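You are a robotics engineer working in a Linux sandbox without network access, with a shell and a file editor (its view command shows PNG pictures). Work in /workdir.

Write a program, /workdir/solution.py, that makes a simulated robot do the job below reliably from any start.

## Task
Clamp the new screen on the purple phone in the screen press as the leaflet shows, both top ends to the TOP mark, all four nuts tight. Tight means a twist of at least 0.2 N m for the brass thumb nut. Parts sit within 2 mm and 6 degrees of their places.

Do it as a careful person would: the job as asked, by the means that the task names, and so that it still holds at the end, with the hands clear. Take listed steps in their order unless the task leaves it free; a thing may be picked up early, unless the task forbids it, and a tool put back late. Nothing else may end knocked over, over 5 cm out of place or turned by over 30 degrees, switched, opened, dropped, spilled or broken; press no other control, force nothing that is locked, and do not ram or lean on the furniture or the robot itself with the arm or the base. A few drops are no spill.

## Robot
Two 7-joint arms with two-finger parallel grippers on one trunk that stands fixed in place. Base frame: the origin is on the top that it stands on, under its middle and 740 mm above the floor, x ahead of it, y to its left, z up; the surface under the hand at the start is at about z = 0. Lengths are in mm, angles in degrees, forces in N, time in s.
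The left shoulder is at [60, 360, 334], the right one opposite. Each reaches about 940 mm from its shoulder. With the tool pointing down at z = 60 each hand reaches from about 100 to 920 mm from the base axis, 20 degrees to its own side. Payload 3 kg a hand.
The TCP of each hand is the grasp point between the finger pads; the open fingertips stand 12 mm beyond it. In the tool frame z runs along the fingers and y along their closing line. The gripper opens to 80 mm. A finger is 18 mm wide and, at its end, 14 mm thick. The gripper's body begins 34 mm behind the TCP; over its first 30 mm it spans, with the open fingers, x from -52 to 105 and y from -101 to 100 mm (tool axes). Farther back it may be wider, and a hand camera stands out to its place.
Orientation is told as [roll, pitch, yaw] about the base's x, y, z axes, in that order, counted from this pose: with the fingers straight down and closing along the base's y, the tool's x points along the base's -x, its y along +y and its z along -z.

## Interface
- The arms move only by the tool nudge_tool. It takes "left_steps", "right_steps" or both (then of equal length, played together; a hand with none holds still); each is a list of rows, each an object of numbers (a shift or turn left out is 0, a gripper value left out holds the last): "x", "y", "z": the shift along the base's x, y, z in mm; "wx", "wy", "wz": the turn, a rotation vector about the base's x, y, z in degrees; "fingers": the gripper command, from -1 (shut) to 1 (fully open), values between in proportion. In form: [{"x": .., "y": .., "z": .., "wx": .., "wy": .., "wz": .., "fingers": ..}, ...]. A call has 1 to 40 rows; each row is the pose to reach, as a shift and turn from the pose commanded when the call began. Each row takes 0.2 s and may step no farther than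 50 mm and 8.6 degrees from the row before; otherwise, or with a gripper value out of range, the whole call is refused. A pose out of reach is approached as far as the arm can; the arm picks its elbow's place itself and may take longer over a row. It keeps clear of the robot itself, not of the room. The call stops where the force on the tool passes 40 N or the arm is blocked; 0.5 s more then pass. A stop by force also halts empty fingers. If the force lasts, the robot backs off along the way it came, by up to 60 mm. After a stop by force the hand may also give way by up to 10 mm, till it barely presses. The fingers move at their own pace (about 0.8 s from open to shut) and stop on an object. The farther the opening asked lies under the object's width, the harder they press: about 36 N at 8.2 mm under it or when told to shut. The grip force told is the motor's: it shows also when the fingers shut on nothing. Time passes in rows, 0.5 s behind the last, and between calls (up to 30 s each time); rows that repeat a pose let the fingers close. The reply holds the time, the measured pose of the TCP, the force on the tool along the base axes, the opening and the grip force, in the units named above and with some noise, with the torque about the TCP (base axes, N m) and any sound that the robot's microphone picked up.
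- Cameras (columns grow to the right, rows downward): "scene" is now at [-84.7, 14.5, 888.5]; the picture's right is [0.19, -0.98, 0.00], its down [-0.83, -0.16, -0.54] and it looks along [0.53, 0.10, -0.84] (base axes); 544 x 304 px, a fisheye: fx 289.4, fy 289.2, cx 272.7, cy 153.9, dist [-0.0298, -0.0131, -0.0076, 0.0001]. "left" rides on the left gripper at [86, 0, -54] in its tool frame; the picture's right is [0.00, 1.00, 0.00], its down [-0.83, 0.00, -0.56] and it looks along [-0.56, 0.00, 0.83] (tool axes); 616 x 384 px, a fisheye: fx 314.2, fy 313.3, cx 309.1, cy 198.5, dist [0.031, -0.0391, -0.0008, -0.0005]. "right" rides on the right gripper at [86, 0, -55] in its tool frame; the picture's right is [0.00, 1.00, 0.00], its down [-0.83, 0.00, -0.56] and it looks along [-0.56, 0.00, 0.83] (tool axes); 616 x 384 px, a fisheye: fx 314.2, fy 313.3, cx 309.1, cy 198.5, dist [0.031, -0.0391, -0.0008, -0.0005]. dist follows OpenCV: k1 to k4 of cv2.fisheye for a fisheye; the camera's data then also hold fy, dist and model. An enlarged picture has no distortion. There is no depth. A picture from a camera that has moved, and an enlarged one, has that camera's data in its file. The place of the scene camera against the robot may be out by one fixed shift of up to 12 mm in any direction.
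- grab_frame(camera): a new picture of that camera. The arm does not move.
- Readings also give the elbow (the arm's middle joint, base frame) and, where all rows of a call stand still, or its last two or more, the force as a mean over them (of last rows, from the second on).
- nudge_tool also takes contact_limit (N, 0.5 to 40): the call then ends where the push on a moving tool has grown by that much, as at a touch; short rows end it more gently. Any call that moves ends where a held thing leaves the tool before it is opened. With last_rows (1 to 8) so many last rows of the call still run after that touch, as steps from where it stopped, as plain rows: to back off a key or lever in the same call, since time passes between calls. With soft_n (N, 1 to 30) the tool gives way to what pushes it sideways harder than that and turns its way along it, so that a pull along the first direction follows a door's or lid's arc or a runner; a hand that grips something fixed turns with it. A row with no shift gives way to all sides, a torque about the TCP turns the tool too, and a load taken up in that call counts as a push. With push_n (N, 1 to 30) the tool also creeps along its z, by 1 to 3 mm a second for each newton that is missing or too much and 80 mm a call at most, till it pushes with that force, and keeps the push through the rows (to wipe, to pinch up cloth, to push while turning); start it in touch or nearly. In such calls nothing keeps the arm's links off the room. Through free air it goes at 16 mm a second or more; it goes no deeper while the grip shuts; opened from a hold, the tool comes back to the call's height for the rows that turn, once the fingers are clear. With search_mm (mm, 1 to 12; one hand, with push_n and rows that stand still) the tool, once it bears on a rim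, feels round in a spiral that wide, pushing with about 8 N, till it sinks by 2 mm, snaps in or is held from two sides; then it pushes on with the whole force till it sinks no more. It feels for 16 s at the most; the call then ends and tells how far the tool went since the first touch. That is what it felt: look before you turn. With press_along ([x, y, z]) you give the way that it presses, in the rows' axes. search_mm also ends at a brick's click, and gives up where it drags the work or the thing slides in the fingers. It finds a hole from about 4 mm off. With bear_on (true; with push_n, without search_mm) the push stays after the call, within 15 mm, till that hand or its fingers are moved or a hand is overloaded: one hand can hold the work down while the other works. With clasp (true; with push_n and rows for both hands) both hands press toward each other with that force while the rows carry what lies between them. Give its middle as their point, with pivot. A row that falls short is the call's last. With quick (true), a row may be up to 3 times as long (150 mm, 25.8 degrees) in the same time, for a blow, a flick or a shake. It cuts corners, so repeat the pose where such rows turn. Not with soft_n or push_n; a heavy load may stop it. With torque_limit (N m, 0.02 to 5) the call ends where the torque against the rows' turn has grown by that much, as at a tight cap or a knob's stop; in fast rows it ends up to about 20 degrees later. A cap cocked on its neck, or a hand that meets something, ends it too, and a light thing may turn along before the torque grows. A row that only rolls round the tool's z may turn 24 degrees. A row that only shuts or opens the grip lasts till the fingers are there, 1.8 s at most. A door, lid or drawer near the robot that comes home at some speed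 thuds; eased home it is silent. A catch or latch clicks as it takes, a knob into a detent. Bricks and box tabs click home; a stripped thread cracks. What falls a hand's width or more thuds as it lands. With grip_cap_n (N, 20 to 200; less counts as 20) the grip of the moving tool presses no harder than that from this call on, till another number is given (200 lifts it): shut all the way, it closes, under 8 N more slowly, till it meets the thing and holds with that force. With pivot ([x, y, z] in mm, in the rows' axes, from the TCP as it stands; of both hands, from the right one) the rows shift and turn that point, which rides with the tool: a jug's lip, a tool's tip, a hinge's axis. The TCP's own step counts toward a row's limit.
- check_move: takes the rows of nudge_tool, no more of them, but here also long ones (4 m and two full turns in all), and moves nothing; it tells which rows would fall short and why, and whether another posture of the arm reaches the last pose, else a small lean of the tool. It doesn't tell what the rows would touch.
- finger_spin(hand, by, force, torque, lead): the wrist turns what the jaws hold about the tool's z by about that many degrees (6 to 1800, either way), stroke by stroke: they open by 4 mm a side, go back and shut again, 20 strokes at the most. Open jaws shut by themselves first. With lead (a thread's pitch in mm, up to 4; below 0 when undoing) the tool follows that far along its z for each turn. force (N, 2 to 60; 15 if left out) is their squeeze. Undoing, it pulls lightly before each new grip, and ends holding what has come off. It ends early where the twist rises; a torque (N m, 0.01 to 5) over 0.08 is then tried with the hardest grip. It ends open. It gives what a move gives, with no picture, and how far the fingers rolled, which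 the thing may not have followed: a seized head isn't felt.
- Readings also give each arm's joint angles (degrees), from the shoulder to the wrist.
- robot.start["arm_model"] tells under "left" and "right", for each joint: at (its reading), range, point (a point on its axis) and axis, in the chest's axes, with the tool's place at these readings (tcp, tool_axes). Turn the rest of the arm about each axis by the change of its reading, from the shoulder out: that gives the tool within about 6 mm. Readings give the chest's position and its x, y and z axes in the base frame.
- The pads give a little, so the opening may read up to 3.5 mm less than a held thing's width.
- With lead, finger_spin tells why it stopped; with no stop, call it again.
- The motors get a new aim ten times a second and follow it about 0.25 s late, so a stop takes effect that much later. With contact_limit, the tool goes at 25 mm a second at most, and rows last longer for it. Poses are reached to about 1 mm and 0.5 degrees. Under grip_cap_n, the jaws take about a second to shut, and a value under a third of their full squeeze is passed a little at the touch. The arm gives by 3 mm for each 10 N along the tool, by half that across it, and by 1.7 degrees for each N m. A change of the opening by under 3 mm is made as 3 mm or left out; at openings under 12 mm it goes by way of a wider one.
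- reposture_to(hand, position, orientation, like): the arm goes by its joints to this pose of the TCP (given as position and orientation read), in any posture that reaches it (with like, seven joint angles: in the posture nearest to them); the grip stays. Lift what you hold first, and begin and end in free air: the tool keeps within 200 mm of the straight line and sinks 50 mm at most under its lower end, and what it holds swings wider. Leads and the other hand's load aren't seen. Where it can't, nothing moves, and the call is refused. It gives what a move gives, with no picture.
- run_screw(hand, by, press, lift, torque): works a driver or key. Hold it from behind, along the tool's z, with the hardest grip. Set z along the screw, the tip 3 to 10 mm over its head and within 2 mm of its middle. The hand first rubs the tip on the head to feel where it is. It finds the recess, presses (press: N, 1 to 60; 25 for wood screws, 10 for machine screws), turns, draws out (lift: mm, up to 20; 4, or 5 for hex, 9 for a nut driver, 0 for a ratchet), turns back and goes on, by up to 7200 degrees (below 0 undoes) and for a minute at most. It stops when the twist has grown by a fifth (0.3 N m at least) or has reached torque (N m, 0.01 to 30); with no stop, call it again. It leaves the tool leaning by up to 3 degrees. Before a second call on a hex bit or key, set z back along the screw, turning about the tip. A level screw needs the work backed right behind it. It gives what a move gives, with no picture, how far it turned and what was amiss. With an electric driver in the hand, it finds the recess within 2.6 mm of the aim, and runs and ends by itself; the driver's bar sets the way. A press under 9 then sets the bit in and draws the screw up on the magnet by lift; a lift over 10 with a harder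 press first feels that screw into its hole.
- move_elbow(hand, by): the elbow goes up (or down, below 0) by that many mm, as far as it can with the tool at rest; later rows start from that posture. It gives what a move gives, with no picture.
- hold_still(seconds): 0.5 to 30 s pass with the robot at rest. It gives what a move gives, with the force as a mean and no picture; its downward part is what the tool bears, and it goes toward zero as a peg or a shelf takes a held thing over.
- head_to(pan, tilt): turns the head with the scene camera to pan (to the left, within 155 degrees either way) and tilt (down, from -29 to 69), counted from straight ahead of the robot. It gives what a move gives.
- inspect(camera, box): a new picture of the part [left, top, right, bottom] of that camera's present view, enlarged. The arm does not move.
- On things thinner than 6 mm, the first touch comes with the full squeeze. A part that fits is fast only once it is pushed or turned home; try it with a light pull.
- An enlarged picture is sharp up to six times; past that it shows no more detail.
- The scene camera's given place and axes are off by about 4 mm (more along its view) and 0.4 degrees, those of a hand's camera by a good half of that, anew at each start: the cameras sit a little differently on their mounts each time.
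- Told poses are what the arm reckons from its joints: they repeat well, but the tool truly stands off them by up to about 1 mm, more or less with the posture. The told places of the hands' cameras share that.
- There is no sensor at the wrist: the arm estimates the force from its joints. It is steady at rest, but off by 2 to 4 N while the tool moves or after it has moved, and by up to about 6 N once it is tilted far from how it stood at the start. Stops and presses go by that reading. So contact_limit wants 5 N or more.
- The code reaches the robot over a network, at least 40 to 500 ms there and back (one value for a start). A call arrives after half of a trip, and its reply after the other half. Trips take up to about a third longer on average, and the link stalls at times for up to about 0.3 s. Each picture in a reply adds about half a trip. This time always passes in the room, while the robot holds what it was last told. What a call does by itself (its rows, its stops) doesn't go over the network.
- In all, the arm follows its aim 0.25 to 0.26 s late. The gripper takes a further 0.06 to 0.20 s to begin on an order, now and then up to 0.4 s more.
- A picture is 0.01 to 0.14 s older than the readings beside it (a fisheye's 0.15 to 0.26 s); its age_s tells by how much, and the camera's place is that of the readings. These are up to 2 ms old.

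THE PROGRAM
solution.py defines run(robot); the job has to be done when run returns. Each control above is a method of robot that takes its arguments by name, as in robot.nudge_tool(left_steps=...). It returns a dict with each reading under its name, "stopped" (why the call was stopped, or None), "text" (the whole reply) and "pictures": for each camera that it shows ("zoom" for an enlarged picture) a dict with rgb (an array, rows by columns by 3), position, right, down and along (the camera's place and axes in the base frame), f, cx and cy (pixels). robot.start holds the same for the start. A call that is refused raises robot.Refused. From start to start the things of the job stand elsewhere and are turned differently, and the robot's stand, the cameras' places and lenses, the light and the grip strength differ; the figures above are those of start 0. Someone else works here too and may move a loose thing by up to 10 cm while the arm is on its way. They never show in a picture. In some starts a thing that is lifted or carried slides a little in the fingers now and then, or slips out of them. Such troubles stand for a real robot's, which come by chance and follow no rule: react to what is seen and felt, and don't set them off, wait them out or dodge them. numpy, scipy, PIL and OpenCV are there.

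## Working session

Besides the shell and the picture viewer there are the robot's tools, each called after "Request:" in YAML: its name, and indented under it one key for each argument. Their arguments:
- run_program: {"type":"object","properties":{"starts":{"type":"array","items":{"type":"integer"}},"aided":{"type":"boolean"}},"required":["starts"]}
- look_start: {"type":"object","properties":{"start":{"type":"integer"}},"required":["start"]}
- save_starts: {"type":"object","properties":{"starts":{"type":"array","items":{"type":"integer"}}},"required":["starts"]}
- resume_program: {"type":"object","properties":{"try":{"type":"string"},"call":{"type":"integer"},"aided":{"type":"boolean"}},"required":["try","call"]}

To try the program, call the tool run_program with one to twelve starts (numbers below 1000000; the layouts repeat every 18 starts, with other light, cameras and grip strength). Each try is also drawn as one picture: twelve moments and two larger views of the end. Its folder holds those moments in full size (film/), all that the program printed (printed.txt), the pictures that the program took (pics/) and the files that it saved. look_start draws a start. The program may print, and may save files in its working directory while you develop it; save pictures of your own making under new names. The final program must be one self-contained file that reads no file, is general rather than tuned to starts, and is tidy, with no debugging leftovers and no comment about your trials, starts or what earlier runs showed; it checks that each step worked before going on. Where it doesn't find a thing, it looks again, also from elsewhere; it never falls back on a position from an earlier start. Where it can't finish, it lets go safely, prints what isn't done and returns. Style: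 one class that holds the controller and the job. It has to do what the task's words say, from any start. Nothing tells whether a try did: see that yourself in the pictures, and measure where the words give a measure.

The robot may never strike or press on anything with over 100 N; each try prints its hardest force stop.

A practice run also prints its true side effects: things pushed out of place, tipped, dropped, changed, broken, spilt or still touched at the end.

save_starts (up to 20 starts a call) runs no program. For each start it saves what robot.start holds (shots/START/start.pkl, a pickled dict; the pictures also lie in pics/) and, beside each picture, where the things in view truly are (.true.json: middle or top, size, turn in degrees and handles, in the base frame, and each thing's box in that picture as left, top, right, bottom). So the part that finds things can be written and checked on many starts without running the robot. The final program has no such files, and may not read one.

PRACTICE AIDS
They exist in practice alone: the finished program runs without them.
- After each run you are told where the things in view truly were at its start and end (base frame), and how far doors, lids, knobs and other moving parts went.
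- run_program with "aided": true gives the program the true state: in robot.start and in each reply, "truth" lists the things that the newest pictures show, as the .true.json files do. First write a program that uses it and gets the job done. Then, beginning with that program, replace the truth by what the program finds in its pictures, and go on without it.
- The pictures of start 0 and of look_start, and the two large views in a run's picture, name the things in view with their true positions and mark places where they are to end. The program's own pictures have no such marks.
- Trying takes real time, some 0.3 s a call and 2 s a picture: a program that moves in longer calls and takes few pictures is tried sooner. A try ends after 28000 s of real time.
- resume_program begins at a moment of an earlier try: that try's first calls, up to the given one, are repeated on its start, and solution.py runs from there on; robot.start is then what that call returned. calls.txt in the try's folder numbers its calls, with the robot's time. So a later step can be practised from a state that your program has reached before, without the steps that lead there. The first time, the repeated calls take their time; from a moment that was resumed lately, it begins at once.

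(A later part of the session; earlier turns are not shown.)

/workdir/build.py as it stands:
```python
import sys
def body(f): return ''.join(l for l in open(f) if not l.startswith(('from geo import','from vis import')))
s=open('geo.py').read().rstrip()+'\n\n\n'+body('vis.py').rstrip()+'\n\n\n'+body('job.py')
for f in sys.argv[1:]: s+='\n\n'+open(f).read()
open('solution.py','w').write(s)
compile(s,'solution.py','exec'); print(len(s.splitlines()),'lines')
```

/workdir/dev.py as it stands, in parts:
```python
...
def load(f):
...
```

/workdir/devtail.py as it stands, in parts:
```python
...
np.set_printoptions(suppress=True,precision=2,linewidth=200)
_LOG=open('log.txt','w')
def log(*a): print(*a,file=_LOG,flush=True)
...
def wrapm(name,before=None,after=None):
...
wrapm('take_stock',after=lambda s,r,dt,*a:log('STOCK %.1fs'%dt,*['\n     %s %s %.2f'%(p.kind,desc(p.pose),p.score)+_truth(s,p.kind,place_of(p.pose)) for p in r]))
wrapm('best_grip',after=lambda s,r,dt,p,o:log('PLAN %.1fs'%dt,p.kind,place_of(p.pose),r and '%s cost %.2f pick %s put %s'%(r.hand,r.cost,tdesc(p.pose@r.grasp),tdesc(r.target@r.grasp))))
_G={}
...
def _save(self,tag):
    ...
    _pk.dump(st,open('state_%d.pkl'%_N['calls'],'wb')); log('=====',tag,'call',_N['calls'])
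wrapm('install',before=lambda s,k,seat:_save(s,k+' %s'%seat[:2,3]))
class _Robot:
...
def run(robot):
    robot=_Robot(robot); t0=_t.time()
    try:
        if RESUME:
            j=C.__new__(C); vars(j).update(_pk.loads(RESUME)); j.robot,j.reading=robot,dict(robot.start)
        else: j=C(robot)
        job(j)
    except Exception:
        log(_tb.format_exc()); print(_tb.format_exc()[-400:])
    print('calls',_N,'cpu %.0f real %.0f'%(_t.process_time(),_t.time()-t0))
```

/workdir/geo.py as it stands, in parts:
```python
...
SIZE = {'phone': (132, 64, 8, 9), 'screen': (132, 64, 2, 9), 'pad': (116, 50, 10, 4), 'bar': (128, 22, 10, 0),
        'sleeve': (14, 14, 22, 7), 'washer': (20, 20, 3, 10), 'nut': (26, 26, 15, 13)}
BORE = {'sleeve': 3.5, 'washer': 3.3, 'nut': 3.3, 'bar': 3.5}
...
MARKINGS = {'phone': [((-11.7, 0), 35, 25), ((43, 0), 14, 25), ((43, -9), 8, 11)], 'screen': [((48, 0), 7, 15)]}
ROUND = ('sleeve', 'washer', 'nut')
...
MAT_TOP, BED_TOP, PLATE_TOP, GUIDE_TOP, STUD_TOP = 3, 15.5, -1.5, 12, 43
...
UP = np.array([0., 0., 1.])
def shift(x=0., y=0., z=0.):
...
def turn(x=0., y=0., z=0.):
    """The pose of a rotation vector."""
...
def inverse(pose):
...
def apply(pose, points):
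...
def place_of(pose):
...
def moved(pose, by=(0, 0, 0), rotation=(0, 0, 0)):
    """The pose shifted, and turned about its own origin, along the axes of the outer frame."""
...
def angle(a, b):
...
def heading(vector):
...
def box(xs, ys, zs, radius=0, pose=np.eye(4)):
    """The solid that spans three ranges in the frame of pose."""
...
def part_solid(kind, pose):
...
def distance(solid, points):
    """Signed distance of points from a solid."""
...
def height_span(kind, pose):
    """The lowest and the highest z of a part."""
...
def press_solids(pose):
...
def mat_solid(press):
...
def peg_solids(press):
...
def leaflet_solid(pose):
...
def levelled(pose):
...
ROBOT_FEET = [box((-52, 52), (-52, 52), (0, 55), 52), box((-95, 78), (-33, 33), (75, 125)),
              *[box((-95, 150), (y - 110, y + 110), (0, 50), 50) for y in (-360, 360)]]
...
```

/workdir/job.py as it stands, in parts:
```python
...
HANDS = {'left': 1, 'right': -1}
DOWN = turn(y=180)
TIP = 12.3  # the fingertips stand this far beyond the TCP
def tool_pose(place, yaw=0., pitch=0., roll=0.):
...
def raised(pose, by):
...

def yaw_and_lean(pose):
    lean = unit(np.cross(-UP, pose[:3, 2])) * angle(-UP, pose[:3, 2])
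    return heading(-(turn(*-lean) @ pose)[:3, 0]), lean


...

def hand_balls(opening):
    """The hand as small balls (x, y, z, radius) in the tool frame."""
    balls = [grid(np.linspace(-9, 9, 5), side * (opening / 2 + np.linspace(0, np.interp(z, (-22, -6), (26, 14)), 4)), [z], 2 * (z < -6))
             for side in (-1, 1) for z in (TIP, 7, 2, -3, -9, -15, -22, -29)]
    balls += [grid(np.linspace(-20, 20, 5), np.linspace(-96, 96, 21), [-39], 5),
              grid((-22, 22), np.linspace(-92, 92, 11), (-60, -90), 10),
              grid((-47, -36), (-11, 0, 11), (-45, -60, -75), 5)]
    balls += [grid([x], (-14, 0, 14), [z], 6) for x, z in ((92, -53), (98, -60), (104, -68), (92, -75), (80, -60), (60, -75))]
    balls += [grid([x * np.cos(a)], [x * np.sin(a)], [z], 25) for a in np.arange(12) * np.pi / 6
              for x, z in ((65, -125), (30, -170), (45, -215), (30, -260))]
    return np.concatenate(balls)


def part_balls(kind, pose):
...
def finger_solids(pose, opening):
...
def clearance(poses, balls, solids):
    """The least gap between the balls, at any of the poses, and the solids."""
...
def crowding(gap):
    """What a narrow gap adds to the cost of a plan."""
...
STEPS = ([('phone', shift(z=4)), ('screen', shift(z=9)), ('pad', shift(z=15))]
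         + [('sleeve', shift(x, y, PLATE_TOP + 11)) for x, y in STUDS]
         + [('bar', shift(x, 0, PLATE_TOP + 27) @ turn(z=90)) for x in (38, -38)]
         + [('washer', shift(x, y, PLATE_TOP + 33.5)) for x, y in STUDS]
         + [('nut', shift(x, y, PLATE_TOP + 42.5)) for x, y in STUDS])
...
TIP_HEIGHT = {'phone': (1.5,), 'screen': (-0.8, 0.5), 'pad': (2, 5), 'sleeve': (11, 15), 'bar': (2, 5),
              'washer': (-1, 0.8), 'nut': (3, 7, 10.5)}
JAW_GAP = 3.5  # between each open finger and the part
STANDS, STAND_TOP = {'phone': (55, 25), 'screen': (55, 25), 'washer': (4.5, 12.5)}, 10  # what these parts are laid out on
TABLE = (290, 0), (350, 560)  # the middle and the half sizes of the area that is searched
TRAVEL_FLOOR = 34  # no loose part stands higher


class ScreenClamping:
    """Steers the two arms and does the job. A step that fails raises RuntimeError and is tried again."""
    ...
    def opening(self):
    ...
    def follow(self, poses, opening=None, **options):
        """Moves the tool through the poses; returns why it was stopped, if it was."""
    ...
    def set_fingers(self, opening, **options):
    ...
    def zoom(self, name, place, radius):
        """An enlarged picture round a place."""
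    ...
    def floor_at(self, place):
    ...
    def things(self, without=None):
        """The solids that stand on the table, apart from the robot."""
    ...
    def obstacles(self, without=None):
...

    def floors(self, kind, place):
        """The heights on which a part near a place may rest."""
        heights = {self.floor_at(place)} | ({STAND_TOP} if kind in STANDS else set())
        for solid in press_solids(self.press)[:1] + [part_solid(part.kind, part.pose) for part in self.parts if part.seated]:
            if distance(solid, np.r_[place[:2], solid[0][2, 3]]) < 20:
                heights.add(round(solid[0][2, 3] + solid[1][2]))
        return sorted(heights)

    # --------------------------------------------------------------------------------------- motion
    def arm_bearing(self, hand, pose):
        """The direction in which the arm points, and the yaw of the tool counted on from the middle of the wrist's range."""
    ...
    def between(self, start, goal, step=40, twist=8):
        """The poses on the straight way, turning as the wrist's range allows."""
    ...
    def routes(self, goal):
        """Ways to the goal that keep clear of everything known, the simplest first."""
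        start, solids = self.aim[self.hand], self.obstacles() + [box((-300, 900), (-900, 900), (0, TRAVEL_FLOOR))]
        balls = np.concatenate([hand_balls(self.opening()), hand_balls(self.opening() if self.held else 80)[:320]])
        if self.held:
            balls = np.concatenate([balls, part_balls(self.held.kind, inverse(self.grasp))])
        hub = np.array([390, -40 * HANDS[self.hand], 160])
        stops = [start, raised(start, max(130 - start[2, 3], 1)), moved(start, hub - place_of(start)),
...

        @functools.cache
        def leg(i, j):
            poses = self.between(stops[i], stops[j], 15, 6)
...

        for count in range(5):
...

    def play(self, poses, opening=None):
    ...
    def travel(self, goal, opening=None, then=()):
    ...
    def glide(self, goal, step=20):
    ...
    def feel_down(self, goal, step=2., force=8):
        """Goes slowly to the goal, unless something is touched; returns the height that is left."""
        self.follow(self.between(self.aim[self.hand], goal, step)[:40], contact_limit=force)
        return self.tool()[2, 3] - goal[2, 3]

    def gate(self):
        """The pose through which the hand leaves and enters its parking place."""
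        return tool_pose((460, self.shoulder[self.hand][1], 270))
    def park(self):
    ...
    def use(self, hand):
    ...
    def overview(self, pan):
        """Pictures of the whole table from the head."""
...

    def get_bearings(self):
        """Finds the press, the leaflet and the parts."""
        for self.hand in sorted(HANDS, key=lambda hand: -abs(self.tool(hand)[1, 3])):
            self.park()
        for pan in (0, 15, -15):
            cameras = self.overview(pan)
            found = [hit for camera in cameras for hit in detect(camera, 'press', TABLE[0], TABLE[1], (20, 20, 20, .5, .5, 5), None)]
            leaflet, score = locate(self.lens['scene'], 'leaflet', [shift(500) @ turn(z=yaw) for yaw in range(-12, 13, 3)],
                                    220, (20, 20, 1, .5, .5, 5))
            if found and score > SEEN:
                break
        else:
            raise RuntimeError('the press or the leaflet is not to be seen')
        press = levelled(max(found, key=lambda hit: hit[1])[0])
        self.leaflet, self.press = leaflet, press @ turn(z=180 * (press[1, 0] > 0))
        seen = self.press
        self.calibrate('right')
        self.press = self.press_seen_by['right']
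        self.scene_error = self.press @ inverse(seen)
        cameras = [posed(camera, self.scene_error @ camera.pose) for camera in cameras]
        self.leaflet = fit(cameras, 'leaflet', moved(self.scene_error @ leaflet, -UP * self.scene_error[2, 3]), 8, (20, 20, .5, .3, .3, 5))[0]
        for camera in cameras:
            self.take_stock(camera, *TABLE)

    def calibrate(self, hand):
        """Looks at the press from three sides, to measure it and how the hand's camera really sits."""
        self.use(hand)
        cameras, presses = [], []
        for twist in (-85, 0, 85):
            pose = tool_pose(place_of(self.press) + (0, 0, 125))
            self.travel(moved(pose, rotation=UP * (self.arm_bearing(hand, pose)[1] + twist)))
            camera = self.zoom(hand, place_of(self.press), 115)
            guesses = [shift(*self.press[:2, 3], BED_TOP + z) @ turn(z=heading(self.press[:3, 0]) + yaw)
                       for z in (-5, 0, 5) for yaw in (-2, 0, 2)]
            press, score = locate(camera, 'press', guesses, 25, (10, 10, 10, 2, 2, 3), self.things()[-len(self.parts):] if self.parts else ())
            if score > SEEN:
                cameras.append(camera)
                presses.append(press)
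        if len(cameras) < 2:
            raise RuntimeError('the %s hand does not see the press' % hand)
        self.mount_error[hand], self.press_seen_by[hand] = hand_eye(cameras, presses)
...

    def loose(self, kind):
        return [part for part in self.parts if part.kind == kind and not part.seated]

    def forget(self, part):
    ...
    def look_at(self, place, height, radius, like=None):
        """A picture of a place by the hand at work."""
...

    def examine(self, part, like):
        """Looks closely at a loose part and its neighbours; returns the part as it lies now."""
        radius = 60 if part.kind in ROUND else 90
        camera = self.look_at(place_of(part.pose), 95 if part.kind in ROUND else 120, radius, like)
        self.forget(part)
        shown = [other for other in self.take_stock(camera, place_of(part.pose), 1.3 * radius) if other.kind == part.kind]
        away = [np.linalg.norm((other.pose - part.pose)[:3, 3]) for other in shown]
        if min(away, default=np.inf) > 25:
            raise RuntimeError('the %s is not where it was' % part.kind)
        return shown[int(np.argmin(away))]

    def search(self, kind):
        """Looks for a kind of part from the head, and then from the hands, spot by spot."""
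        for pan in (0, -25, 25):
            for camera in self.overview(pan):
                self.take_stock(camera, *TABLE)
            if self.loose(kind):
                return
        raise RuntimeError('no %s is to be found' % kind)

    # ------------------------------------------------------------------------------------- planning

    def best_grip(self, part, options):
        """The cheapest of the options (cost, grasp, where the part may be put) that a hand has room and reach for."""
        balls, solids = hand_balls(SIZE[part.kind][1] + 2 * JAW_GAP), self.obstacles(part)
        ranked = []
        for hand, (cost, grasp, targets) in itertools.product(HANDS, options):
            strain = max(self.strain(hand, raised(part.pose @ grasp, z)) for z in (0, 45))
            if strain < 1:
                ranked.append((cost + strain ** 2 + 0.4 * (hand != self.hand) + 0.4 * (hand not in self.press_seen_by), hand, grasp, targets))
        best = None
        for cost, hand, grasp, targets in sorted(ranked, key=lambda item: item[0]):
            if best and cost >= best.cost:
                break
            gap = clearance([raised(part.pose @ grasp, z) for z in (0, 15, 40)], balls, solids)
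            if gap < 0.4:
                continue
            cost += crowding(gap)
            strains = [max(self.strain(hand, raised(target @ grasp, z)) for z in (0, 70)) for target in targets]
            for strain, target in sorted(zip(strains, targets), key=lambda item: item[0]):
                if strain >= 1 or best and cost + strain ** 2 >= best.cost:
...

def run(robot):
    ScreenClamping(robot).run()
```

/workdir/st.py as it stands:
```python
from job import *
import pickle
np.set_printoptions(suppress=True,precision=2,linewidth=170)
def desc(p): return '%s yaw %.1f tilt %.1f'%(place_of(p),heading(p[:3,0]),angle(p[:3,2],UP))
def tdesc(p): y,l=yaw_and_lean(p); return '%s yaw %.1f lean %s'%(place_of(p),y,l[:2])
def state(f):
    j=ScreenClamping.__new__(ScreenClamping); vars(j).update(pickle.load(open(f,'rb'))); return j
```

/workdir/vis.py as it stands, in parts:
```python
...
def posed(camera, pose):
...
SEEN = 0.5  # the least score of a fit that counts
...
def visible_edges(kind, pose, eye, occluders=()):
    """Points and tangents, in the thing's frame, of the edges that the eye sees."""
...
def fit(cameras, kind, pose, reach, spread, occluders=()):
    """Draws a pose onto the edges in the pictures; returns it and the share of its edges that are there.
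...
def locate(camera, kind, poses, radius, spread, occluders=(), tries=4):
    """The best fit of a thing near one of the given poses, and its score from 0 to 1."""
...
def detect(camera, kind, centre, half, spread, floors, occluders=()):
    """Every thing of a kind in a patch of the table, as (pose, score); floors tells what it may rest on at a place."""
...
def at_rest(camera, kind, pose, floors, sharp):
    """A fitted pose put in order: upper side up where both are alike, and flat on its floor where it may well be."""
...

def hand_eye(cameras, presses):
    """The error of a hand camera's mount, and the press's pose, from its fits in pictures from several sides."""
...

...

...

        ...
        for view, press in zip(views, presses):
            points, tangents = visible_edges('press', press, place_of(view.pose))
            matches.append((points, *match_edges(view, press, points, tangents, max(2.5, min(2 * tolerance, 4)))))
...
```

```bash
cd /workdir && python - <<'E'
s=open('job.py').read()
s=s.replace('''def yaw_and_lean(pose):''','''def backed(pose, by):
    return pose @ shift(z=-by)


def grip_width(kind, grasp):
    return SIZE[kind][2 if kind not in ROUND and abs(grasp[2, 1]) > 0.7 else 1]


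def yaw_and_lean(pose):''')
s=s.replace('''def hand_balls(opening):''','''@functools.cache
def hand_balls(opening):''')
s=s.replace("balls = np.concatenate([hand_balls(self.opening()), hand_balls(self.opening() if self.held else 80)[:320]])\n        if self.held:\n            balls = np.concatenate([balls, part_balls(self.held.kind, inverse(self.grasp))])",
"balls = np.concatenate([hand_balls(round(self.opening())),\n                                part_balls(self.held.kind, inverse(self.grasp)) if self.held else hand_balls(80)])")
s=s.replace('''        """Goes slowly to the goal, unless something is touched; returns the height that is left."""
        self.follow(self.between(self.aim[self.hand], goal, step)[:40], contact_limit=force)
        return self.tool()[2, 3] - goal[2, 3]''','''        """Goes slowly to the goal, unless something is touched; returns the height that is left."""
        poses = self.between(self.aim[self.hand], goal, step)
        for first in range(0, len(poses), 40):
            if self.follow(poses[first:first + 40], contact_limit=force):
                break
        return self.tool()[2, 3] - goal[2, 3]''')
a=s.index("    def get_bearings(self):"); b=s.index("    def loose(self, kind):")
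s=s[:a]+'''    def get_bearings(self):
        """Finds the press, the leaflet and the parts."""
        for self.hand in sorted(HANDS, key=lambda hand: -abs(self.tool(hand)[1, 3])):
            self.park()
        for pan in (0, 15, -15):
            cameras = self.overview(pan)
            found = [hit for camera in cameras for hit in detect(camera, 'press', *TABLE, (20, 20, 20, .5, .5, 5), None)]
            leaflet, score = locate(self.lens['scene'], 'leaflet', [shift(500) @ turn(z=yaw) for yaw in range(-12, 13, 3)],
                                    220, (20, 20, 1, .5, .5, 5))
            if found and score > SEEN:
                break
        else:
            raise RuntimeError('the press or the leaflet is not to be seen')
        seen = levelled(max(found, key=lambda hit: hit[1])[0])
        self.leaflet, self.press = leaflet, seen
        self.calibrate('right')
        self.press = self.press_seen_by['right']
        self.scene_error = self.press @ inverse(seen @ turn(z=180 * (self.press[:3, 0] @ seen[:3, 0] < 0)))
        cameras = [posed(camera, self.scene_error @ camera.pose) for camera in cameras]
        leaflet = moved(self.scene_error @ leaflet, -UP * self.scene_error[2, 3])
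        self.leaflet = fit(cameras, 'leaflet', leaflet, 8, (20, 20, .5, .3, .3, 5))[0]
        for camera in cameras:
            self.take_stock(camera, *TABLE)

    def calibrate(self, hand):
        """Looks at the press from three sides, to measure it and how the hand's camera really sits."""
        self.use(hand)
        cameras, presses = [], []
        for twist in (-85, 0, 85):
            pose = tool_pose(place_of(self.press) + (0, 0, 125))
            self.travel(moved(pose, rotation=UP * (self.arm_bearing(hand, pose)[1] + twist)), 80)
            camera = self.zoom(hand, place_of(self.press), 115)
            guesses = [shift(*self.press[:2, 3], BED_TOP + z) @ turn(z=heading(self.press[:3, 0]) + yaw)
                       for z in (-5, 0, 5) for yaw in (-2, 0, 2)]
            press, score = locate(camera, 'press', guesses, 25, (10, 10, 10, 2, 2, 3), self.seated_solids())
            if score > SEEN:
                cameras.append(camera)
                presses.append(press)
        if len(cameras) < 2:
            raise RuntimeError('the %s hand does not see the press' % hand)
        error, press = hand_eye(cameras, presses, self.seated_solids())
        if not self.press_seen_by:
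            press = press @ max((np.eye(4), turn(z=180)), key=lambda way: sum(map(lettering, cameras, presses @ way)))
        self.mount_error[hand], self.press_seen_by[hand] = error, press

    def take_stock(self, camera, centre, half):
        """Brings the list of loose parts up to date from a picture; returns those that it shows."""
        near, shown = place_of(camera.pose)[2] < 500, []
        occluders = [leaflet_solid(self.leaflet), *ROBOT_FEET, *press_solids(self.press)[1:], *self.seated_solids()]
        for kind in ('phone', 'screen', 'pad', 'bar', 'nut', 'sleeve', 'washer'):
            wanted = sum(k == kind for k, _ in STEPS) - sum(part.kind == kind and part.seated for part in self.parts)
            if not wanted:
                continue
            floors = functools.partial(self.floors, kind, near)
            bed = [box((-59, 59), (-26, 26), (-1, 0), 0, self.press)] * (kind in ('screen', 'washer'))
            for pose, score in detect(camera, kind, centre, half, (10, 10, 3, 6, 6, 5) if near else (10, 10, 2, 1, 1, 5),
                                      floors, occluders + bed):
                occluders.append(part_solid(kind, pose))
                pose = at_rest(camera, kind, pose, floors(place_of(pose)), near)
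                if near and kind in STANDS and abs(height_span(kind, pose)[0] - STAND_TOP) < 0.1:
                    (x, y), foot = STANDS[kind], moved(self.press, (*(pose - self.press)[:2, 3], -BED_TOP))
                    self.stands = [stand for stand in self.stands if np.linalg.norm((stand[0] - pose)[:2, 3]) > 15]
                    self.stands.append(box((-x, x), (-y, y), (0, STAND_TOP), 0, foot))
                part = SimpleNamespace(kind=kind, pose=pose, score=score + 0.1 * near, seated=False)
                twins = [other for other in self.loose(kind) if np.linalg.norm((other.pose - pose)[:2, 3]) < 13]
                if near or all(other.score < score for other in twins):
                    self.parts = [other for other in self.parts if all(other is not twin for twin in twins)] + [part]
                    shown.append(part)
            for part in sorted(self.loose(kind), key=lambda part: -part.score)[wanted + 1:]:
                self.forget(part)
        return shown

'''+s[b:]
s=s.replace('''    def floors(self, kind, place):
        """The heights on which a part near a place may rest."""
        heights = {self.floor_at(place)} | ({STAND_TOP} if kind in STANDS else set())
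        for solid in press_solids(self.press)[:1] + [part_solid(part.kind, part.pose) for part in self.parts if part.seated]:
            if distance(solid, np.r_[place[:2], solid[0][2, 3]]) < 20:
                heights.add(round(solid[0][2, 3] + solid[1][2]))
        return sorted(heights)
''','''    def seated_solids(self):
        return [part_solid(part.kind, part.pose) for part in self.parts if part.seated]

    def floors(self, kind, near, place):
        """The heights on which a part at a place may rest; from afar a stand cannot be told from the mat."""
        heights = {STAND_TOP} if kind in STANDS else set()
        if near or not heights:
            heights.add(self.floor_at(place))
        for solid in press_solids(self.press)[:1] + self.seated_solids():
            if distance(solid, np.r_[place[:2], solid[0][2, 3]]) < 20:
                heights.add(round(solid[0][2, 3] + solid[1][2]))
        return sorted(heights)
''')
a=s.index("    def examine(self, part, like):"); b=s.index("def run(robot):")
s=s[:a]+'''    def examine(self, part, like):
        """Looks closely at a loose part and its neighbours; returns the part as it lies now."""
        radius = 60 if part.kind in ROUND else 90
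        camera = self.look_at(place_of(part.pose), 95 if part.kind in ROUND else 120, radius, like)
        self.forget(part)
        shown = [other for other in self.take_stock(camera, place_of(part.pose), 1.3 * radius) if other.kind == part.kind]
        away = [np.linalg.norm((other.pose - part.pose)[:3, 3]) for other in shown]
        if min(away, default=np.inf) > 25:
            raise RuntimeError('the %s is not where it was' % part.kind)
        return shown[int(np.argmin(away))]

    def search(self, kind):
        """Looks for a kind of part from the head, and then from the hands, spot by spot."""
        for pan in (0, -25, 25):
            for camera in self.overview(pan):
                self.take_stock(camera, *TABLE)
            if self.loose(kind):
                return
        raise RuntimeError('no %s is to be found' % kind)

    # ------------------------------------------------------------------------------------- planning

    def room_for(self, kind, grasp, pose, solids):
        """The least gap that the open hand has at a part, coming in or lifting it."""
        tool = pose @ grasp
        poses = [tool, raised(tool, 15), raised(tool, 40)] + [backed(tool, by) for by in (15, 40) if tool[2, 2] > -0.99]
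        return clearance(poses, hand_balls(grip_width(kind, grasp) + 2 * JAW_GAP), solids)

    def best_grip(self, part, options, hands=HANDS):
        """The cheapest of the options (cost, grasp, where the part may be put) that a hand has room and reach for."""
        solids, ranked, best = self.obstacles(part), [], None
        for hand, (cost, grasp, targets) in itertools.product(hands, options):
            strain = 0 if self.held else max(self.strain(hand, raised(part.pose @ grasp, z)) for z in (0, 45))
            if strain < 1:
                ranked.append((cost + strain ** 2 + 0.4 * (hand != self.hand) + 0.4 * (hand not in self.press_seen_by),
                               hand, grasp, targets))
        for cost, hand, grasp, targets in sorted(ranked, key=lambda item: item[0]):
            if best and cost >= best.cost:
                break
            gap = 15 if self.held else self.room_for(part.kind, grasp, part.pose, solids)
            if gap < 0.4:
                continue
            cost += crowding(gap)
            strains = [max(self.strain(hand, raised(target @ grasp, z)) for z in (0, 70)) for target in targets]
            for strain, target in sorted(zip(strains, targets), key=lambda item: item[0])[:12]:
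                if strain >= 1 or best and cost + strain ** 2 >= best.cost:
                    break
                gap = self.room_for(part.kind, grasp, raised(target, 1.5), solids)
                total = cost + strain ** 2 + crowding(gap)
                if gap >= 0.4 and (not best or total < best.cost):
                    best = SimpleNamespace(cost=total, part=part, hand=hand, grasp=grasp, target=target)
        return best

    def grasps(self, kind, pitches, offsets, on_edge=False):
        """(cost, grasp) for the ways to take a part from its upper side."""
        height = SIZE[kind][1 if on_edge else 2]
        for (rank, tip), yaw, pitch, along in itertools.product(
                enumerate((height - 7,) if on_edge else TIP_HEIGHT[kind]), range(0, 360, 15 if kind in ROUND else 180), pitches, offsets):
            z = tip - height / 2 + TIP * np.cos(np.radians(pitch)) + 9 * np.sin(np.radians(abs(pitch)))
            yield 0.8 * rank + abs(pitch) / 15 + abs(along) / 30, tool_pose((along, 0, z), yaw, pitch)

    def direct_plan(self, part, seat):
        """A grasp with which the part can go straight to its seat."""
        kind = part.kind
        if part.pose[2, 2] < 0.7:
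            return None
        step = 30 if kind in ROUND else 360 if kind in MARKINGS else 180
        targets = [self.press @ seat @ turn(z=yaw) for yaw in range(0, 360, step)]
        grasps = self.grasps(kind, (0, 15, -15, 30) if kind in ('sleeve', 'bar', 'pad') else (0,),
                             (0, 20, -20, 38, -38) if kind == 'bar' else (0,))
        return self.best_grip(part, [(cost, grasp, targets) for cost, grasp in grasps])

    def free_places(self, part, lean):
        """Poses in which a part may be set down in the open, leaning so (a turn in its own frame)."""
        solids = self.things(part) + self.stands + peg_solids(self.press) + ROBOT_FEET
        spots = apply(self.press, list(itertools.product(range(-300, 301, 20), range(-80, 161, 20), [6 - BED_TOP])))
        room = np.min([distance(solid, spots) for solid in solids], 0)
        merit = np.minimum(room, 60) - 0.1 * np.linalg.norm(spots - (380, 0, 0), axis=1)
        poses, mat = [], mat_solid(self.press)
        for spot in spots[np.argsort(-merit)]:
            if len(poses) > 36:
                break
            if all(np.linalg.norm(spot - place_of(pose)) > 70 for pose in poses):
                for yaw in range(0, 360, 30):
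                    pose = shift(*spot[:2], MAT_TOP - height_span(part.kind, lean)[0]) @ turn(z=yaw) @ lean
                    balls = part_balls(part.kind, pose)
                    if clearance([np.eye(4)], balls, solids) > 14 and distance(mat, balls[:, :3] * (1, 1, 0)).max() < 0.1:
                        poses.append(pose)
        return poses

    def staging_plan(self, part):
        """A grasp with which a part that lies badly can be set down in the open, so that it comes to rest as it should."""
        kind, pose, options = part.kind, part.pose, []
        if kind in ROUND and pose[2, 2] < 0.9:
            tilt, floor = angle(pose[:3, 2], UP), height_span(kind, pose)[0]
            rest = 90 * (tilt > 130)
            for lean in (0, 10, 17, 23):
                targets = self.free_places(part, turn(y=rest + lean))
                for way, pitch in itertools.product((0, 180), range(-45, 46, 5)):
                    tool = tool_pose(place_of(pose), heading(pose[:3, 2]) + way, pitch)
                    depth = (floor + 1.2 + 9 * abs(tool[2, 0]) - pose[2, 3]) / -tool[2, 2] + TIP
                    if depth < TIP - 2:
                        options.append((lean / 12 + abs(pitch) / 60, inverse(pose) @ backed(tool, max(depth, 3)), targets))
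        elif kind == 'bar' and pose[2, 2] < 0.7:
            side = turn(x=90 * np.sign(pose[2, 1]))
            for lean in (56, 59):
                targets = [target for way in (1, -1) for target in self.free_places(part, side @ turn(x=way * (90 - lean)))]
                options += [(cost + lean - 56, inverse(side) @ grasp, targets)
                            for cost, grasp in self.grasps(kind, (0, 15, -15, 30), (0, 25, -25, 50, -50), True)]
        else:
            targets = self.free_places(part, np.eye(4))
            offsets = (0,) if kind in ROUND else (0, 25, -25, 45, -45, 58, -58) if kind == 'bar' else (0, 20, -20)
            options = [(cost, grasp, targets) for cost, grasp in self.grasps(kind, (0, 15, -15, 30, 42), offsets)]
        plan = self.best_grip(part, options)
        if plan:
            plan.cost += 5
        return plan

    # ------------------------------------------------------------------------------------- handling

    def pick(self, plan):
        part, pose = plan.part, plan.part.pose @ plan.grasp
        top = max(height_span(part.kind, part.pose)[1] + 6, TRAVEL_FLOOR) + TIP + 3 - pose[2, 3]
        self.travel(backed(pose, top / -pose[2, 2] + 8), grip_width(part.kind, plan.grasp) + 2 * JAW_GAP, [backed(pose, top)])
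        if self.feel_down(pose, 2) > 2:
            raise RuntimeError('a finger met something beside the ' + part.kind)
        self.set_fingers(0, grip_cap_n=22 if part.kind in ('screen', 'pad') else 200)
        self.held, self.grasp = part, inverse(part.pose) @ self.tool()
        self.check_grip()
        self.glide(raised(pose, top + 10), 10)

    def grips(self):
        return -5 < self.opening() - grip_width(self.held.kind, self.grasp) < 2

    def check_grip(self):
        if not self.grips():
            raise RuntimeError('the %s is not in the fingers' % self.held.kind)

    def sight_in_hand(self, camera):
        """Measures how the held part sits in the fingers."""
        kind, frame = self.held.kind, self.tool() @ DOWN
        camera, fingers = posed(camera, inverse(frame) @ camera.pose), finger_solids(DOWN, self.opening())
        expected, spread = DOWN @ inverse(self.grasp), (4, 2, 3, 1, 6, 1)
        poses = [moved(expected, UP * z, (0, pitch, 0)) for z in (0, -3, 3) for pitch in (0, -4, 4, -9, 9, -16, 16)]
        pose, score = max(fit([camera], kind, expected, 2, spread, fingers), locate(camera, kind, poses, 12, spread, fingers),
                          key=lambda result: result[1])
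        if score < SEEN:
            raise RuntimeError('the %s is not to be seen in the fingers' % kind)
        self.grasp = inverse(pose) @ DOWN

    def sight_press(self, camera):
        """The press, as this picture shows it."""
        hiding = finger_solids(self.tool(), self.opening()) + self.seated_solids()
        if self.held:
            hiding.append(part_solid(self.held.kind, self.tool() @ inverse(self.grasp)))
        press, score = fit([camera], 'press', self.press_seen_by[self.hand], 2.5, (1.5, 1.5, 1, .2, .2, .4), hiding)
        return press if score > 0.4 else self.press_seen_by[self.hand]

    def seat_part(self, seat):
        """Lowers the held part to its seat."""
        kind = self.held.kind
        underside = seat[2, 3] - SIZE[kind][2] / 2
        entry = max((STUD_TOP if kind in BORE else GUIDE_TOP) - underside, 0)
        goal = self.press_seen_by[self.hand] @ seat @ self.grasp
        above = raised(goal, STUD_TOP + 12 - underside)
        self.travel(above, then=self.between(above, raised(goal, entry + 12), 10))
        for attempt in range(4):
            self.check_grip()
            camera = self.zoom(self.hand, apply(self.tool(), (0, 0, 25)), 110)
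            self.sight_in_hand(camera if kind not in ROUND else self.zoom(self.hand, apply(self.tool(), (0, 0, 10)), 30))
            goal = self.sight_press(camera) @ seat @ self.grasp
            self.play([raised(goal, entry + z) for z in (12, 8, 4)])
            if kind == 'nut':
                return
            if self.feel_down(raised(goal, -1), 1.5, 10) < 2.5 - min(TIP_HEIGHT[kind][0] - 1, 0):
                return
            self.glide(raised(goal, entry + 12), 10)
        raise RuntimeError('the %s does not go down to its seat' % kind)

    def set_down(self, target):
        goal = target @ self.grasp
        top = TRAVEL_FLOOR + 10
        self.travel(raised(goal, top), then=self.between(raised(goal, top), raised(goal, 14), 10))
        self.feel_down(raised(goal, -1), 1.5, 6)
        self.let_go()

    def let_go(self):
        """Opens the fingers a little and backs out."""
        self.set_fingers(grip_width(self.held.kind, self.grasp) + 2 * JAW_GAP)
        self.held.pose, self.held = self.tool() @ inverse(self.grasp), None
        clear = backed(self.aim[self.hand], 25)
        self.play(self.between(self.aim[self.hand], clear, 7) + self.between(clear, raised(clear, max(95 - clear[2, 3], 1)), 15))

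    def confirm(self, part, seat):
        """Checks that a part sits in its seat."""
        target = self.press_seen_by[self.hand] @ seat
        camera = self.look_at(place_of(target), 85 if part.kind in ROUND else 115, 50 if part.kind in ROUND else 110, self.tool())
        hiding = press_solids(self.press)[1:] + self.seated_solids()
        pose, score = fit([camera], part.kind, target, 3, (3, 3, 3, 4, 4, 4), hiding)
        error = inverse(target) @ pose
        if score < SEEN or np.linalg.norm(error[:2, 3]) > 2.5 or abs(error[2, 3]) > 3.5 or angle(error[:3, 2], UP) > 5:
            raise RuntimeError('the %s does not sit in its place' % part.kind)
        part.pose, part.seated = self.press @ seat, True

    def plan_for(self, parts, seat):
        """The best plan for one of the parts, and whether it leads straight to the seat."""
        for direct in (True, False):
            plans = [self.direct_plan(part, seat) if direct else self.staging_plan(part) for part in parts]
            if any(plans):
                return min(filter(None, plans), key=lambda plan: plan.cost - 3 * plan.part.score), direct
        return None, False

    def fetch(self, kind, seat):
        """Picks up a part of a kind; returns the plan, and whether it leads straight to the seat."""
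        if not self.loose(kind):
            self.search(kind)
        plan, _ = self.plan_for(self.loose(kind), seat)
        part = plan.part if plan else max(self.loose(kind), key=lambda part: part.score)
        hand = plan.hand if plan else min(HANDS, key=lambda hand: self.strain(hand, tool_pose(place_of(part.pose) + 100 * UP)))
        for _ in HANDS:
            if hand not in self.press_seen_by:
                self.calibrate(hand)
            self.use(hand)
            part = self.examine(part, plan and plan.part.pose @ plan.grasp)
            plan, direct = self.plan_for([part], seat)
            if not plan:
                break
            if plan.hand == hand:
                self.pick(plan)
                return plan, direct
            hand = plan.hand
        raise RuntimeError('there is no way to take the ' + kind)

    def install(self, kind, seat):
        """Takes a part one stage on; returns whether it is in its seat now."""
        plan, direct = self.fetch(kind, seat)
        if not direct:
            self.set_down(plan.target)
            return False
        seat = inverse(self.press) @ plan.target
        self.seat_part(seat)
        if kind == 'nut':
            return True
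        self.let_go()
        self.confirm(plan.part, seat)
        return True

    def recover(self):
        """Empties the hand after a mishap and brings it up."""
        if self.hand is None:
            return
        self.aim[self.hand] = self.tool()
        if self.held and not self.grips():
            place = place_of(self.tool() @ inverse(self.grasp))
            self.held.pose[:3, 3], self.held = (*place[:2], self.floors(self.held.kind, True, place)[-1] + 5), None
            self.set_fingers(self.opening() + 2 * JAW_GAP)
        self.glide(raised(self.tool(), max(125 - self.tool()[2, 3], 5)), 8)
        if self.held:
            plan = self.best_grip(self.held, [(0, self.grasp, self.free_places(self.held, np.eye(4)))], [self.hand])
            self.set_down(plan.target)

    def run(self):
        self.get_bearings()
        for kind, seat in STEPS:
            self.do_step(kind, seat)
        self.park()

    def do_step(self, kind, seat):
        troubled = False
        for _ in range(TRIES):
            try:
                if troubled:
                    self.recover()
                troubled = False
                if self.install(kind, seat):
                    return
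            except (RuntimeError, self.robot.Refused) as trouble:
                print(trouble)
                troubled = True
        raise RuntimeError('the %s could not be put in place' % kind)


'''+s[b:]
s=s.replace("TRAVEL_FLOOR = 34  # no loose part stands higher\n","TRAVEL_FLOOR = 34  # no loose part stands higher\nTRIES = 4\n")
open('job.py','w').write(s)
s=open('vis.py').read()
s=s.replace("def hand_eye(cameras, presses):","def hand_eye(cameras, presses, occluders):").replace("visible_edges('press', press, place_of(view.pose))","visible_edges('press', press, place_of(view.pose), occluders)")
open('vis.py','w').write(s)
s=open('devtail.py').read()
s=s.replace("wrapm('best_grip',after=lambda s,r,dt,p,o:","wrapm('best_grip',after=lambda s,r,dt,p,*o:")
s=s.replace("wrapm('install',before","wrapm('do_step',before")
s=s.replace("_LOG=open","_print=print\ndef print(*a,**k):\n    if 'file' not in k: _print('PRINT',*a,file=_LOG,flush=True)\n    _print(*a,**k)\n_LOG=open")
s=s.replace("log(_tb.format_exc()); print(_tb.format_exc()[-400:])","log(_tb.format_exc()); _print(_tb.format_exc()[-150:])")
open('devtail.py','w').write(s)
E
cat > t14.py <<'E'
from st import *
import json,time,glob
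# planner on truth layouts
def world(n):
    j=ScreenClamping.__new__(ScreenClamping)
    T={}
    for f in glob.glob('shots/%d/pics/*.true.json'%n)+glob.glob('runs/008_start%d/truth.json'%n):
        L=json.load(open(f)); L=L.get('things',L) if isinstance(L,dict) else L
        for t in L:
            if isinstance(t,dict): T[(t['name'],tuple(t['centre']))]=t
    j.parts=[]; j.stands=[]; j.hand='right'; j.held=None; j.press_seen_by={'right':0}
    j.shoulder={'left':np.array([60,360,334.]),'right':np.array([60,-360,334.])}
    for t in T.values():
        k=[k for k in SIZE if {'phone':'body'}.get(k,k)==t['name'].split()[-1]]
        if k: j.parts.append(SimpleNamespace(kind=k[0],t=t,score=1,seated=False))
    return j,T
if __name__=='__main__':
  for n in range(18):
    j,T=world(n)
    print(n,[(p.kind,p.t['centre'],p.t['yaw'],p.t['tilt'],p.t['size']) for p in j.parts if p.t['tilt']>2],[sum(p.kind==k for p in j.parts) for k in SIZE])
E
python t14.py
```

```text
0 [('nut', [383.0, -360.0, 9.0], 103.0, 21, [26.0, 26.0, 15.0])] [1, 1, 1, 2, 4, 4, 3]
1 [] [1, 1, 1, 2, 4, 4, 3]
2 [('sleeve', [468.0, 251.0, 7.0], -82.0, 90, [14.0, 14.0, 22.0])] [1, 1, 1, 2, 4, 4, 3]
3 [] [1, 1, 1, 2, 4, 4, 3]
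4 [] [1, 1, 1, 2, 4, 4, 3]
5 [('sleeve', [461.0, 228.0, 7.0], -99.0, 90, [14.0, 14.0, 22.0])] [1, 1, 1, 2, 4, 4, 3]
6 [] [1, 1, 1, 2, 4, 4, 3]
7 [] [1, 1, 1, 2, 4, 4, 3]
8 [] [1, 1, 1, 2, 4, 4, 3]
9 [] [1, 1, 1, 2, 4, 4, 3]
10 [('nut', [213.0, -314.0, 9.0], -137.0, 18, [26.0, 26.0, 15.0])] [1, 1, 1, 2, 4, 4, 3]
11 [('bar', [139.0, -49.0, 13.0], -1.0, 91, [22.0, 128.0, 10.0]), ('bar', [165.0, -191.0, 8.0], -10.0, 7, [22.0, 128.0, 10.0])] [1, 1, 1, 2, 4, 4, 4]
12 [] [1, 1, 1, 2, 4, 2, 4]
13 [('sleeve', [514.0, -18.0, 7.0], -89.0, 90, [14.0, 14.0, 22.0])] [1, 1, 1, 2, 4, 4, 3]
14 [('sleeve', [459.0, 15.0, 7.0], -92.0, 90, [14.0, 14.0, 22.0])] [1, 1, 1, 2, 4, 4, 3]
15 [('bar', [212.0, -10.0, 7.0], -6.0, 8, [22.0, 128.0, 10.0])] [1, 1, 1, 2, 4, 4, 3]
16 [('nut', [430.0, -314.0, 10.0], -78.0, 40, [26.0, 26.0, 15.0])] [1, 1, 1, 2, 4, 4, 3]
17 [] [1, 1, 1, 2, 4, 4, 3]
```

```bash
cd /workdir && cat > exp.py <<'E'
def job(j):
    j.get_bearings()
    for kind,seat in STEPS[:13]: j.do_step(kind,seat)
    _save(j,'end')
E
python build.py devtail.py exp.py && python - <<'E'
from st import *
import time
j=state('runs/013_start10/state_21.pkl'); j.held=None
for k,seat in STEPS[1:4]+STEPS[7:8]+STEPS[9:10]+STEPS[13:14]:
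  for p in j.loose(k)[:2]:
    t=time.time(); a=j.direct_plan(p,seat); t1=time.time(); b=j.staging_plan(p)
    print(k,desc(p.pose),a and (a.hand,round(a.cost,2)),b and (b.hand,round(b.cost,2),desc(b.target)),'%.1f %.1f'%(t1-t,time.time()-t1))
E
```

```text
1319 lines
screen [357.47 219.65  11.  ] yaw -92.3 tilt 0.0 None ('right', np.float64(9.19), '[373.62 184.66   4.  ] yaw -90.0 tilt 0.0') 0.0 5.3
pad [486.24 256.26   8.  ] yaw 158.2 tilt 0.0 ('right', np.float64(0.9)) ('right', np.float64(6.17), '[453.56 244.75   8.  ] yaw 90.0 tilt 0.0') 0.0 5.0
sleeve [474.84  12.27  14.  ] yaw 0.0 tilt 0.0 ('right', np.float64(0.15)) ('right', np.float64(5.0), '[473.84 -15.23  14.  ] yaw 0.0 tilt 0.0') 0.3 0.2
sleeve [435.12 155.56  14.  ] yaw 0.0 tilt 0.0 ('right', np.float64(0.15)) ('right', np.float64(5.0), '[453.67 144.75  14.  ] yaw 0.0 tilt 0.0') 0.6 0.2
bar [ 302.96 -220.4     8.  ] yaw 1.9 tilt 0.0 ('right', np.float64(1.52)) ('right', np.float64(6.79), '[313.69 124.59   8.  ] yaw 180.0 tilt 0.0') 0.1 3.0
bar [ 303.08 -165.65    8.  ] yaw -0.2 tilt 0.0 ('right', np.float64(1.11)) ('right', np.float64(6.38), '[313.69 124.59   8.  ] yaw 180.0 tilt 0.0') 0.1 3.1
washer [ 331.18 -282.35    4.5 ] yaw 0.0 tilt 0.0 ('right', np.float64(3.83)) ('right', np.float64(9.44), '[473.91 -75.23   4.5 ] yaw -120.0 tilt 0.0') 0.4 5.4
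washer [ 270.51 -327.37    4.5 ] yaw 0.0 tilt 0.0 ('left', np.float64(3.89)) ('left', np.float64(9.49), '[473.91 -75.23   4.5 ] yaw 150.0 tilt 0.0') 0.2 2.9
nut [ 497.87 -260.55    7.5 ] yaw 0.0 tilt 0.0 ('right', np.float64(1.04)) ('right', np.float64(6.04), '[473.91 -75.23  10.5 ] yaw 0.0 tilt 0.0') 0.2 0.6
nut [472.14  67.14  10.5 ] yaw 0.0 tilt 0.0 ('right', np.float64(0.3)) ('right', np.float64(5.51), '[473.91 -75.23  10.5 ] yaw 0.0 tilt 0.0') 0.1 0.7
```

Request:
run_program:
  starts: [10,9,16]
  aided: true

```text
start 10: the program ran to its end; ended at 289 s after 205 calls; force stops 0; side effects: none; picture: runs/014_start10/film.png
truly, at the start (base frame, mm): purple phone body middle [273.0, 220.0, 14.0], turned -88.0 degrees; replacement screen middle [358.0, 220.0, 11.0], turned -92.0 degrees; yellow pressure pad middle [485.0, 257.0, 8.0], turned 158.0 degrees; red clamp bar middle [303.0, -165.0, 8.0], turned -90.0 degrees; red clamp bar middle [303.0, -220.0, 8.0], turned -88.0 degrees; white stop sleeve middle [474.0, 13.0, 14.0], turned 114.0 degrees; thick washer middle [268.0, -280.0, 12.0], turned -90.0 degrees; white stop sleeve middle [434.0, 156.0, 14.0], turned -15.0 degrees; thick washer middle [268.0, -325.0, 12.0], turned -90.0 degrees; white stop sleeve middle [403.0, -128.0, 14.0], turned -113.0 degrees; thick washer middle [328.0, -280.0, 12.0], turned -90.0 degrees; white stop sleeve middle [412.0, 22.0, 14.0], turned -80.0 degrees; thick washer middle [328.0, -325.0, 12.0], turned -90.0 degrees; brass thumb nut middle [472.0, 68.0, 11.0], turned -31.0 degrees; brass thumb nut middle [443.0, -215.0, 11.0], turned 134.0 degrees; brass thumb nut middle [213.0, -314.0, 9.0], turned -137.0 degrees
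truly, at the end (base frame, mm): purple phone body middle [313.0, -15.0, 21.0], turned -90.0 degrees; replacement screen middle [313.0, -15.0, 26.0], turned -90.0 degrees; yellow pressure pad middle [313.0, -16.0, 32.0], turned 90.0 degrees; red clamp bar middle [303.0, -165.0, 8.0], turned -90.0 degrees; red clamp bar middle [303.0, -220.0, 8.0], turned -88.0 degrees; white stop sleeve middle [261.0, 23.0, 26.0], turned -66.0 degrees; thick washer middle [268.0, -280.0, 12.0], turned -90.0 degrees; white stop sleeve middle [365.0, -53.0, 26.0], turned -34.0 degrees; thick washer middle [268.0, -325.0, 12.0], turned -90.0 degrees; white stop sleeve middle [403.0, -128.0, 14.0], turned -113.0 degrees; thick washer middle [328.0, -280.0, 12.0], turned -90.0 degrees; white stop sleeve middle [262.0, -53.0, 26.0], turned -79.0 degrees; thick washer middle [328.0, -325.0, 12.0], turned -90.0 degrees; brass thumb nut middle [472.0, 68.0, 11.0], turned -31.0 degrees; brass thumb nut middle [443.0, -215.0, 11.0], turned 134.0 degrees; brass thumb nut middle [213.0, -314.0, 9.0], turned -137.0 degrees
the sleeve does not go down to its seat
the sleeve is not where it was
there is no free way for the left hand
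there is no free way for the left hand
there is no free way for the left hand
there is no free way for the left hand
ution.py", line 1226, in do_step
    raise RuntimeError('the %s could not be put in place' % kind)
RuntimeError: the sleeve could not be put in place

calls {'calls': 205, 'pics': 38} cpu 39 real 426

start 9: the program ran to its end; ended at 274 s after 179 calls; force stops 0; side effects: none; picture: runs/014_start9/film.png
truly, at the start (base frame, mm): purple phone body middle [273.0, 170.0, 14.0], turned -88.0 degrees; replacement screen middle [358.0, 170.0, 11.0], turned -92.0 degrees; yellow pressure pad middle [475.0, 257.0, 8.0], turned -162.0 degrees; red clamp bar middle [303.0, -215.0, 8.0], turned -90.0 degrees; red clamp bar middle [232.0, -273.0, 8.0], turned -86.0 degrees; white stop sleeve middle [496.0, -156.0, 14.0], turned 95.0 degrees; thick washer middle [268.0, -330.0, 12.0], turned -90.0 degrees; white stop sleeve middle [489.0, -217.0, 14.0], turned -55.0 degrees; thick washer middle [268.0, -375.0, 12.0], turned -90.0 degrees; white stop sleeve middle [474.0, 48.0, 14.0], turned 52.0 degrees; thick washer middle [328.0, -330.0, 12.0], turned -90.0 degrees; white stop sleeve middle [396.0, 80.0, 14.0], turned 99.0 degrees; thick washer middle [328.0, -375.0, 12.0], turned -90.0 degrees; brass thumb nut middle [436.0, -118.0, 11.0], turned 133.0 degrees; brass thumb nut middle [370.0, -265.0, 11.0], turned 89.0 degrees; brass thumb nut middle [507.0, -408.0, 8.0], turned 106.0 degrees
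truly, at the end (base frame, mm): purple phone body middle [314.0, -65.0, 21.0], turned -90.0 degrees; replacement screen middle [313.0, -65.0, 26.0], turned -90.0 degrees; yellow pressure pad middle [314.0, -66.0, 32.0], turned 89.0 degrees; red clamp bar middle [303.0, -215.0, 8.0], turned -90.0 degrees; red clamp bar middle [232.0, -273.0, 8.0], turned -86.0 degrees; white stop sleeve middle [261.0, -27.0, 26.0], turned -83.0 degrees; thick washer middle [268.0, -330.0, 12.0], turned -90.0 degrees; white stop sleeve middle [489.0, -217.0, 14.0], turned -55.0 degrees; thick washer middle [268.0, -375.0, 12.0], turned -90.0 degrees; white stop sleeve middle [262.0, -103.0, 26.0], turned 52.0 degrees; thick washer middle [328.0, -330.0, 12.0], turned -90.0 degrees; white stop sleeve middle [366.0, -103.0, 26.0], turned 106.0 degrees; thick washer middle [328.0, -375.0, 12.0], turned -90.0 degrees; brass thumb nut middle [436.0, -118.0, 11.0], turned 133.0 degrees; brass thumb nut middle [370.0, -265.0, 11.0], turned 89.0 degrees; brass thumb nut middle [507.0, -408.0, 8.0], turned 106.0 degrees
there is no way to take the phone
there is no free way for the left hand
there is no free way for the left hand
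there is no free way for the left hand
there is no free way for the left hand
ution.py", line 1226, in do_step
    raise RuntimeError('the %s could not be put in place' % kind)
RuntimeError: the sleeve could not be put in place

calls {'calls': 179, 'pics': 33} cpu 46 real 365

start 16: the program ran to its end; ended at 105 s after 36 calls; force stops 0; side effects: none; picture: runs/014_start16/film.png
truly, at the start (base frame, mm): purple phone body middle [273.0, 270.0, 14.0], turned -88.0 degrees; replacement screen middle [358.0, 270.0, 11.0], turned -92.0 degrees; yellow pressure pad middle [443.0, 270.0, 8.0], turned -87.0 degrees; red clamp bar middle [254.0, -118.0, 8.0], turned 88.0 degrees; red clamp bar middle [303.0, -170.0, 8.0], turned -88.0 degrees; white stop sleeve middle [480.0, -60.0, 14.0], turned -132.0 degrees; thick washer middle [268.0, -230.0, 12.0], turned -90.0 degrees; white stop sleeve middle [410.0, -143.0, 14.0], turned 124.0 degrees; thick washer middle [268.0, -275.0, 12.0], turned -90.0 degrees; white stop sleeve middle [413.0, -46.0, 14.0], turned 79.0 degrees; thick washer middle [328.0, -230.0, 12.0], turned -90.0 degrees; white stop sleeve middle [424.0, 172.0, 14.0], turned 174.0 degrees; thick washer middle [328.0, -275.0, 12.0], turned -90.0 degrees; brass thumb nut middle [479.0, -183.0, 11.0], turned 114.0 degrees; brass thumb nut middle [371.0, -116.0, 11.0], turned -69.0 degrees; brass thumb nut middle [430.0, -314.0, 10.0], turned -78.0 degrees
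truly, at the end (base frame, mm): purple phone body middle [273.0, 270.0, 14.0], turned -88.0 degrees; replacement screen middle [358.0, 270.0, 11.0], turned -92.0 degrees; yellow pressure pad middle [443.0, 270.0, 8.0], turned -87.0 degrees; red clamp bar middle [254.0, -118.0, 8.0], turned 88.0 degrees; red clamp bar middle [303.0, -170.0, 8.0], turned -88.0 degrees; white stop sleeve middle [480.0, -60.0, 14.0], turned -132.0 degrees; thick washer middle [268.0, -230.0, 12.0], turned -90.0 degrees; white stop sleeve middle [410.0, -143.0, 14.0], turned 124.0 degrees; thick washer middle [268.0, -275.0, 12.0], turned -90.0 degrees; white stop sleeve middle [413.0, -46.0, 14.0], turned 79.0 degrees; thick washer middle [328.0, -230.0, 12.0], turned -90.0 degrees; white stop sleeve middle [424.0, 172.0, 14.0], turned 174.0 degrees; thick washer middle [328.0, -275.0, 12.0], turned -90.0 degrees; brass thumb nut middle [479.0, -183.0, 11.0], turned 114.0 degrees; brass thumb nut middle [371.0, -116.0, 11.0], turned -69.0 degrees; brass thumb nut middle [430.0, -314.0, 10.0], turned -78.0 degrees
there is no way to take the phone
there is no way to take the phone
there is no way to take the phone
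there is no way to take the phone
lution.py", line 1226, in do_step
    raise RuntimeError('the %s could not be put in place' % kind)
RuntimeError: the phone could not be put in place

calls {'calls': 36, 'pics': 11} cpu 78 real 155
```

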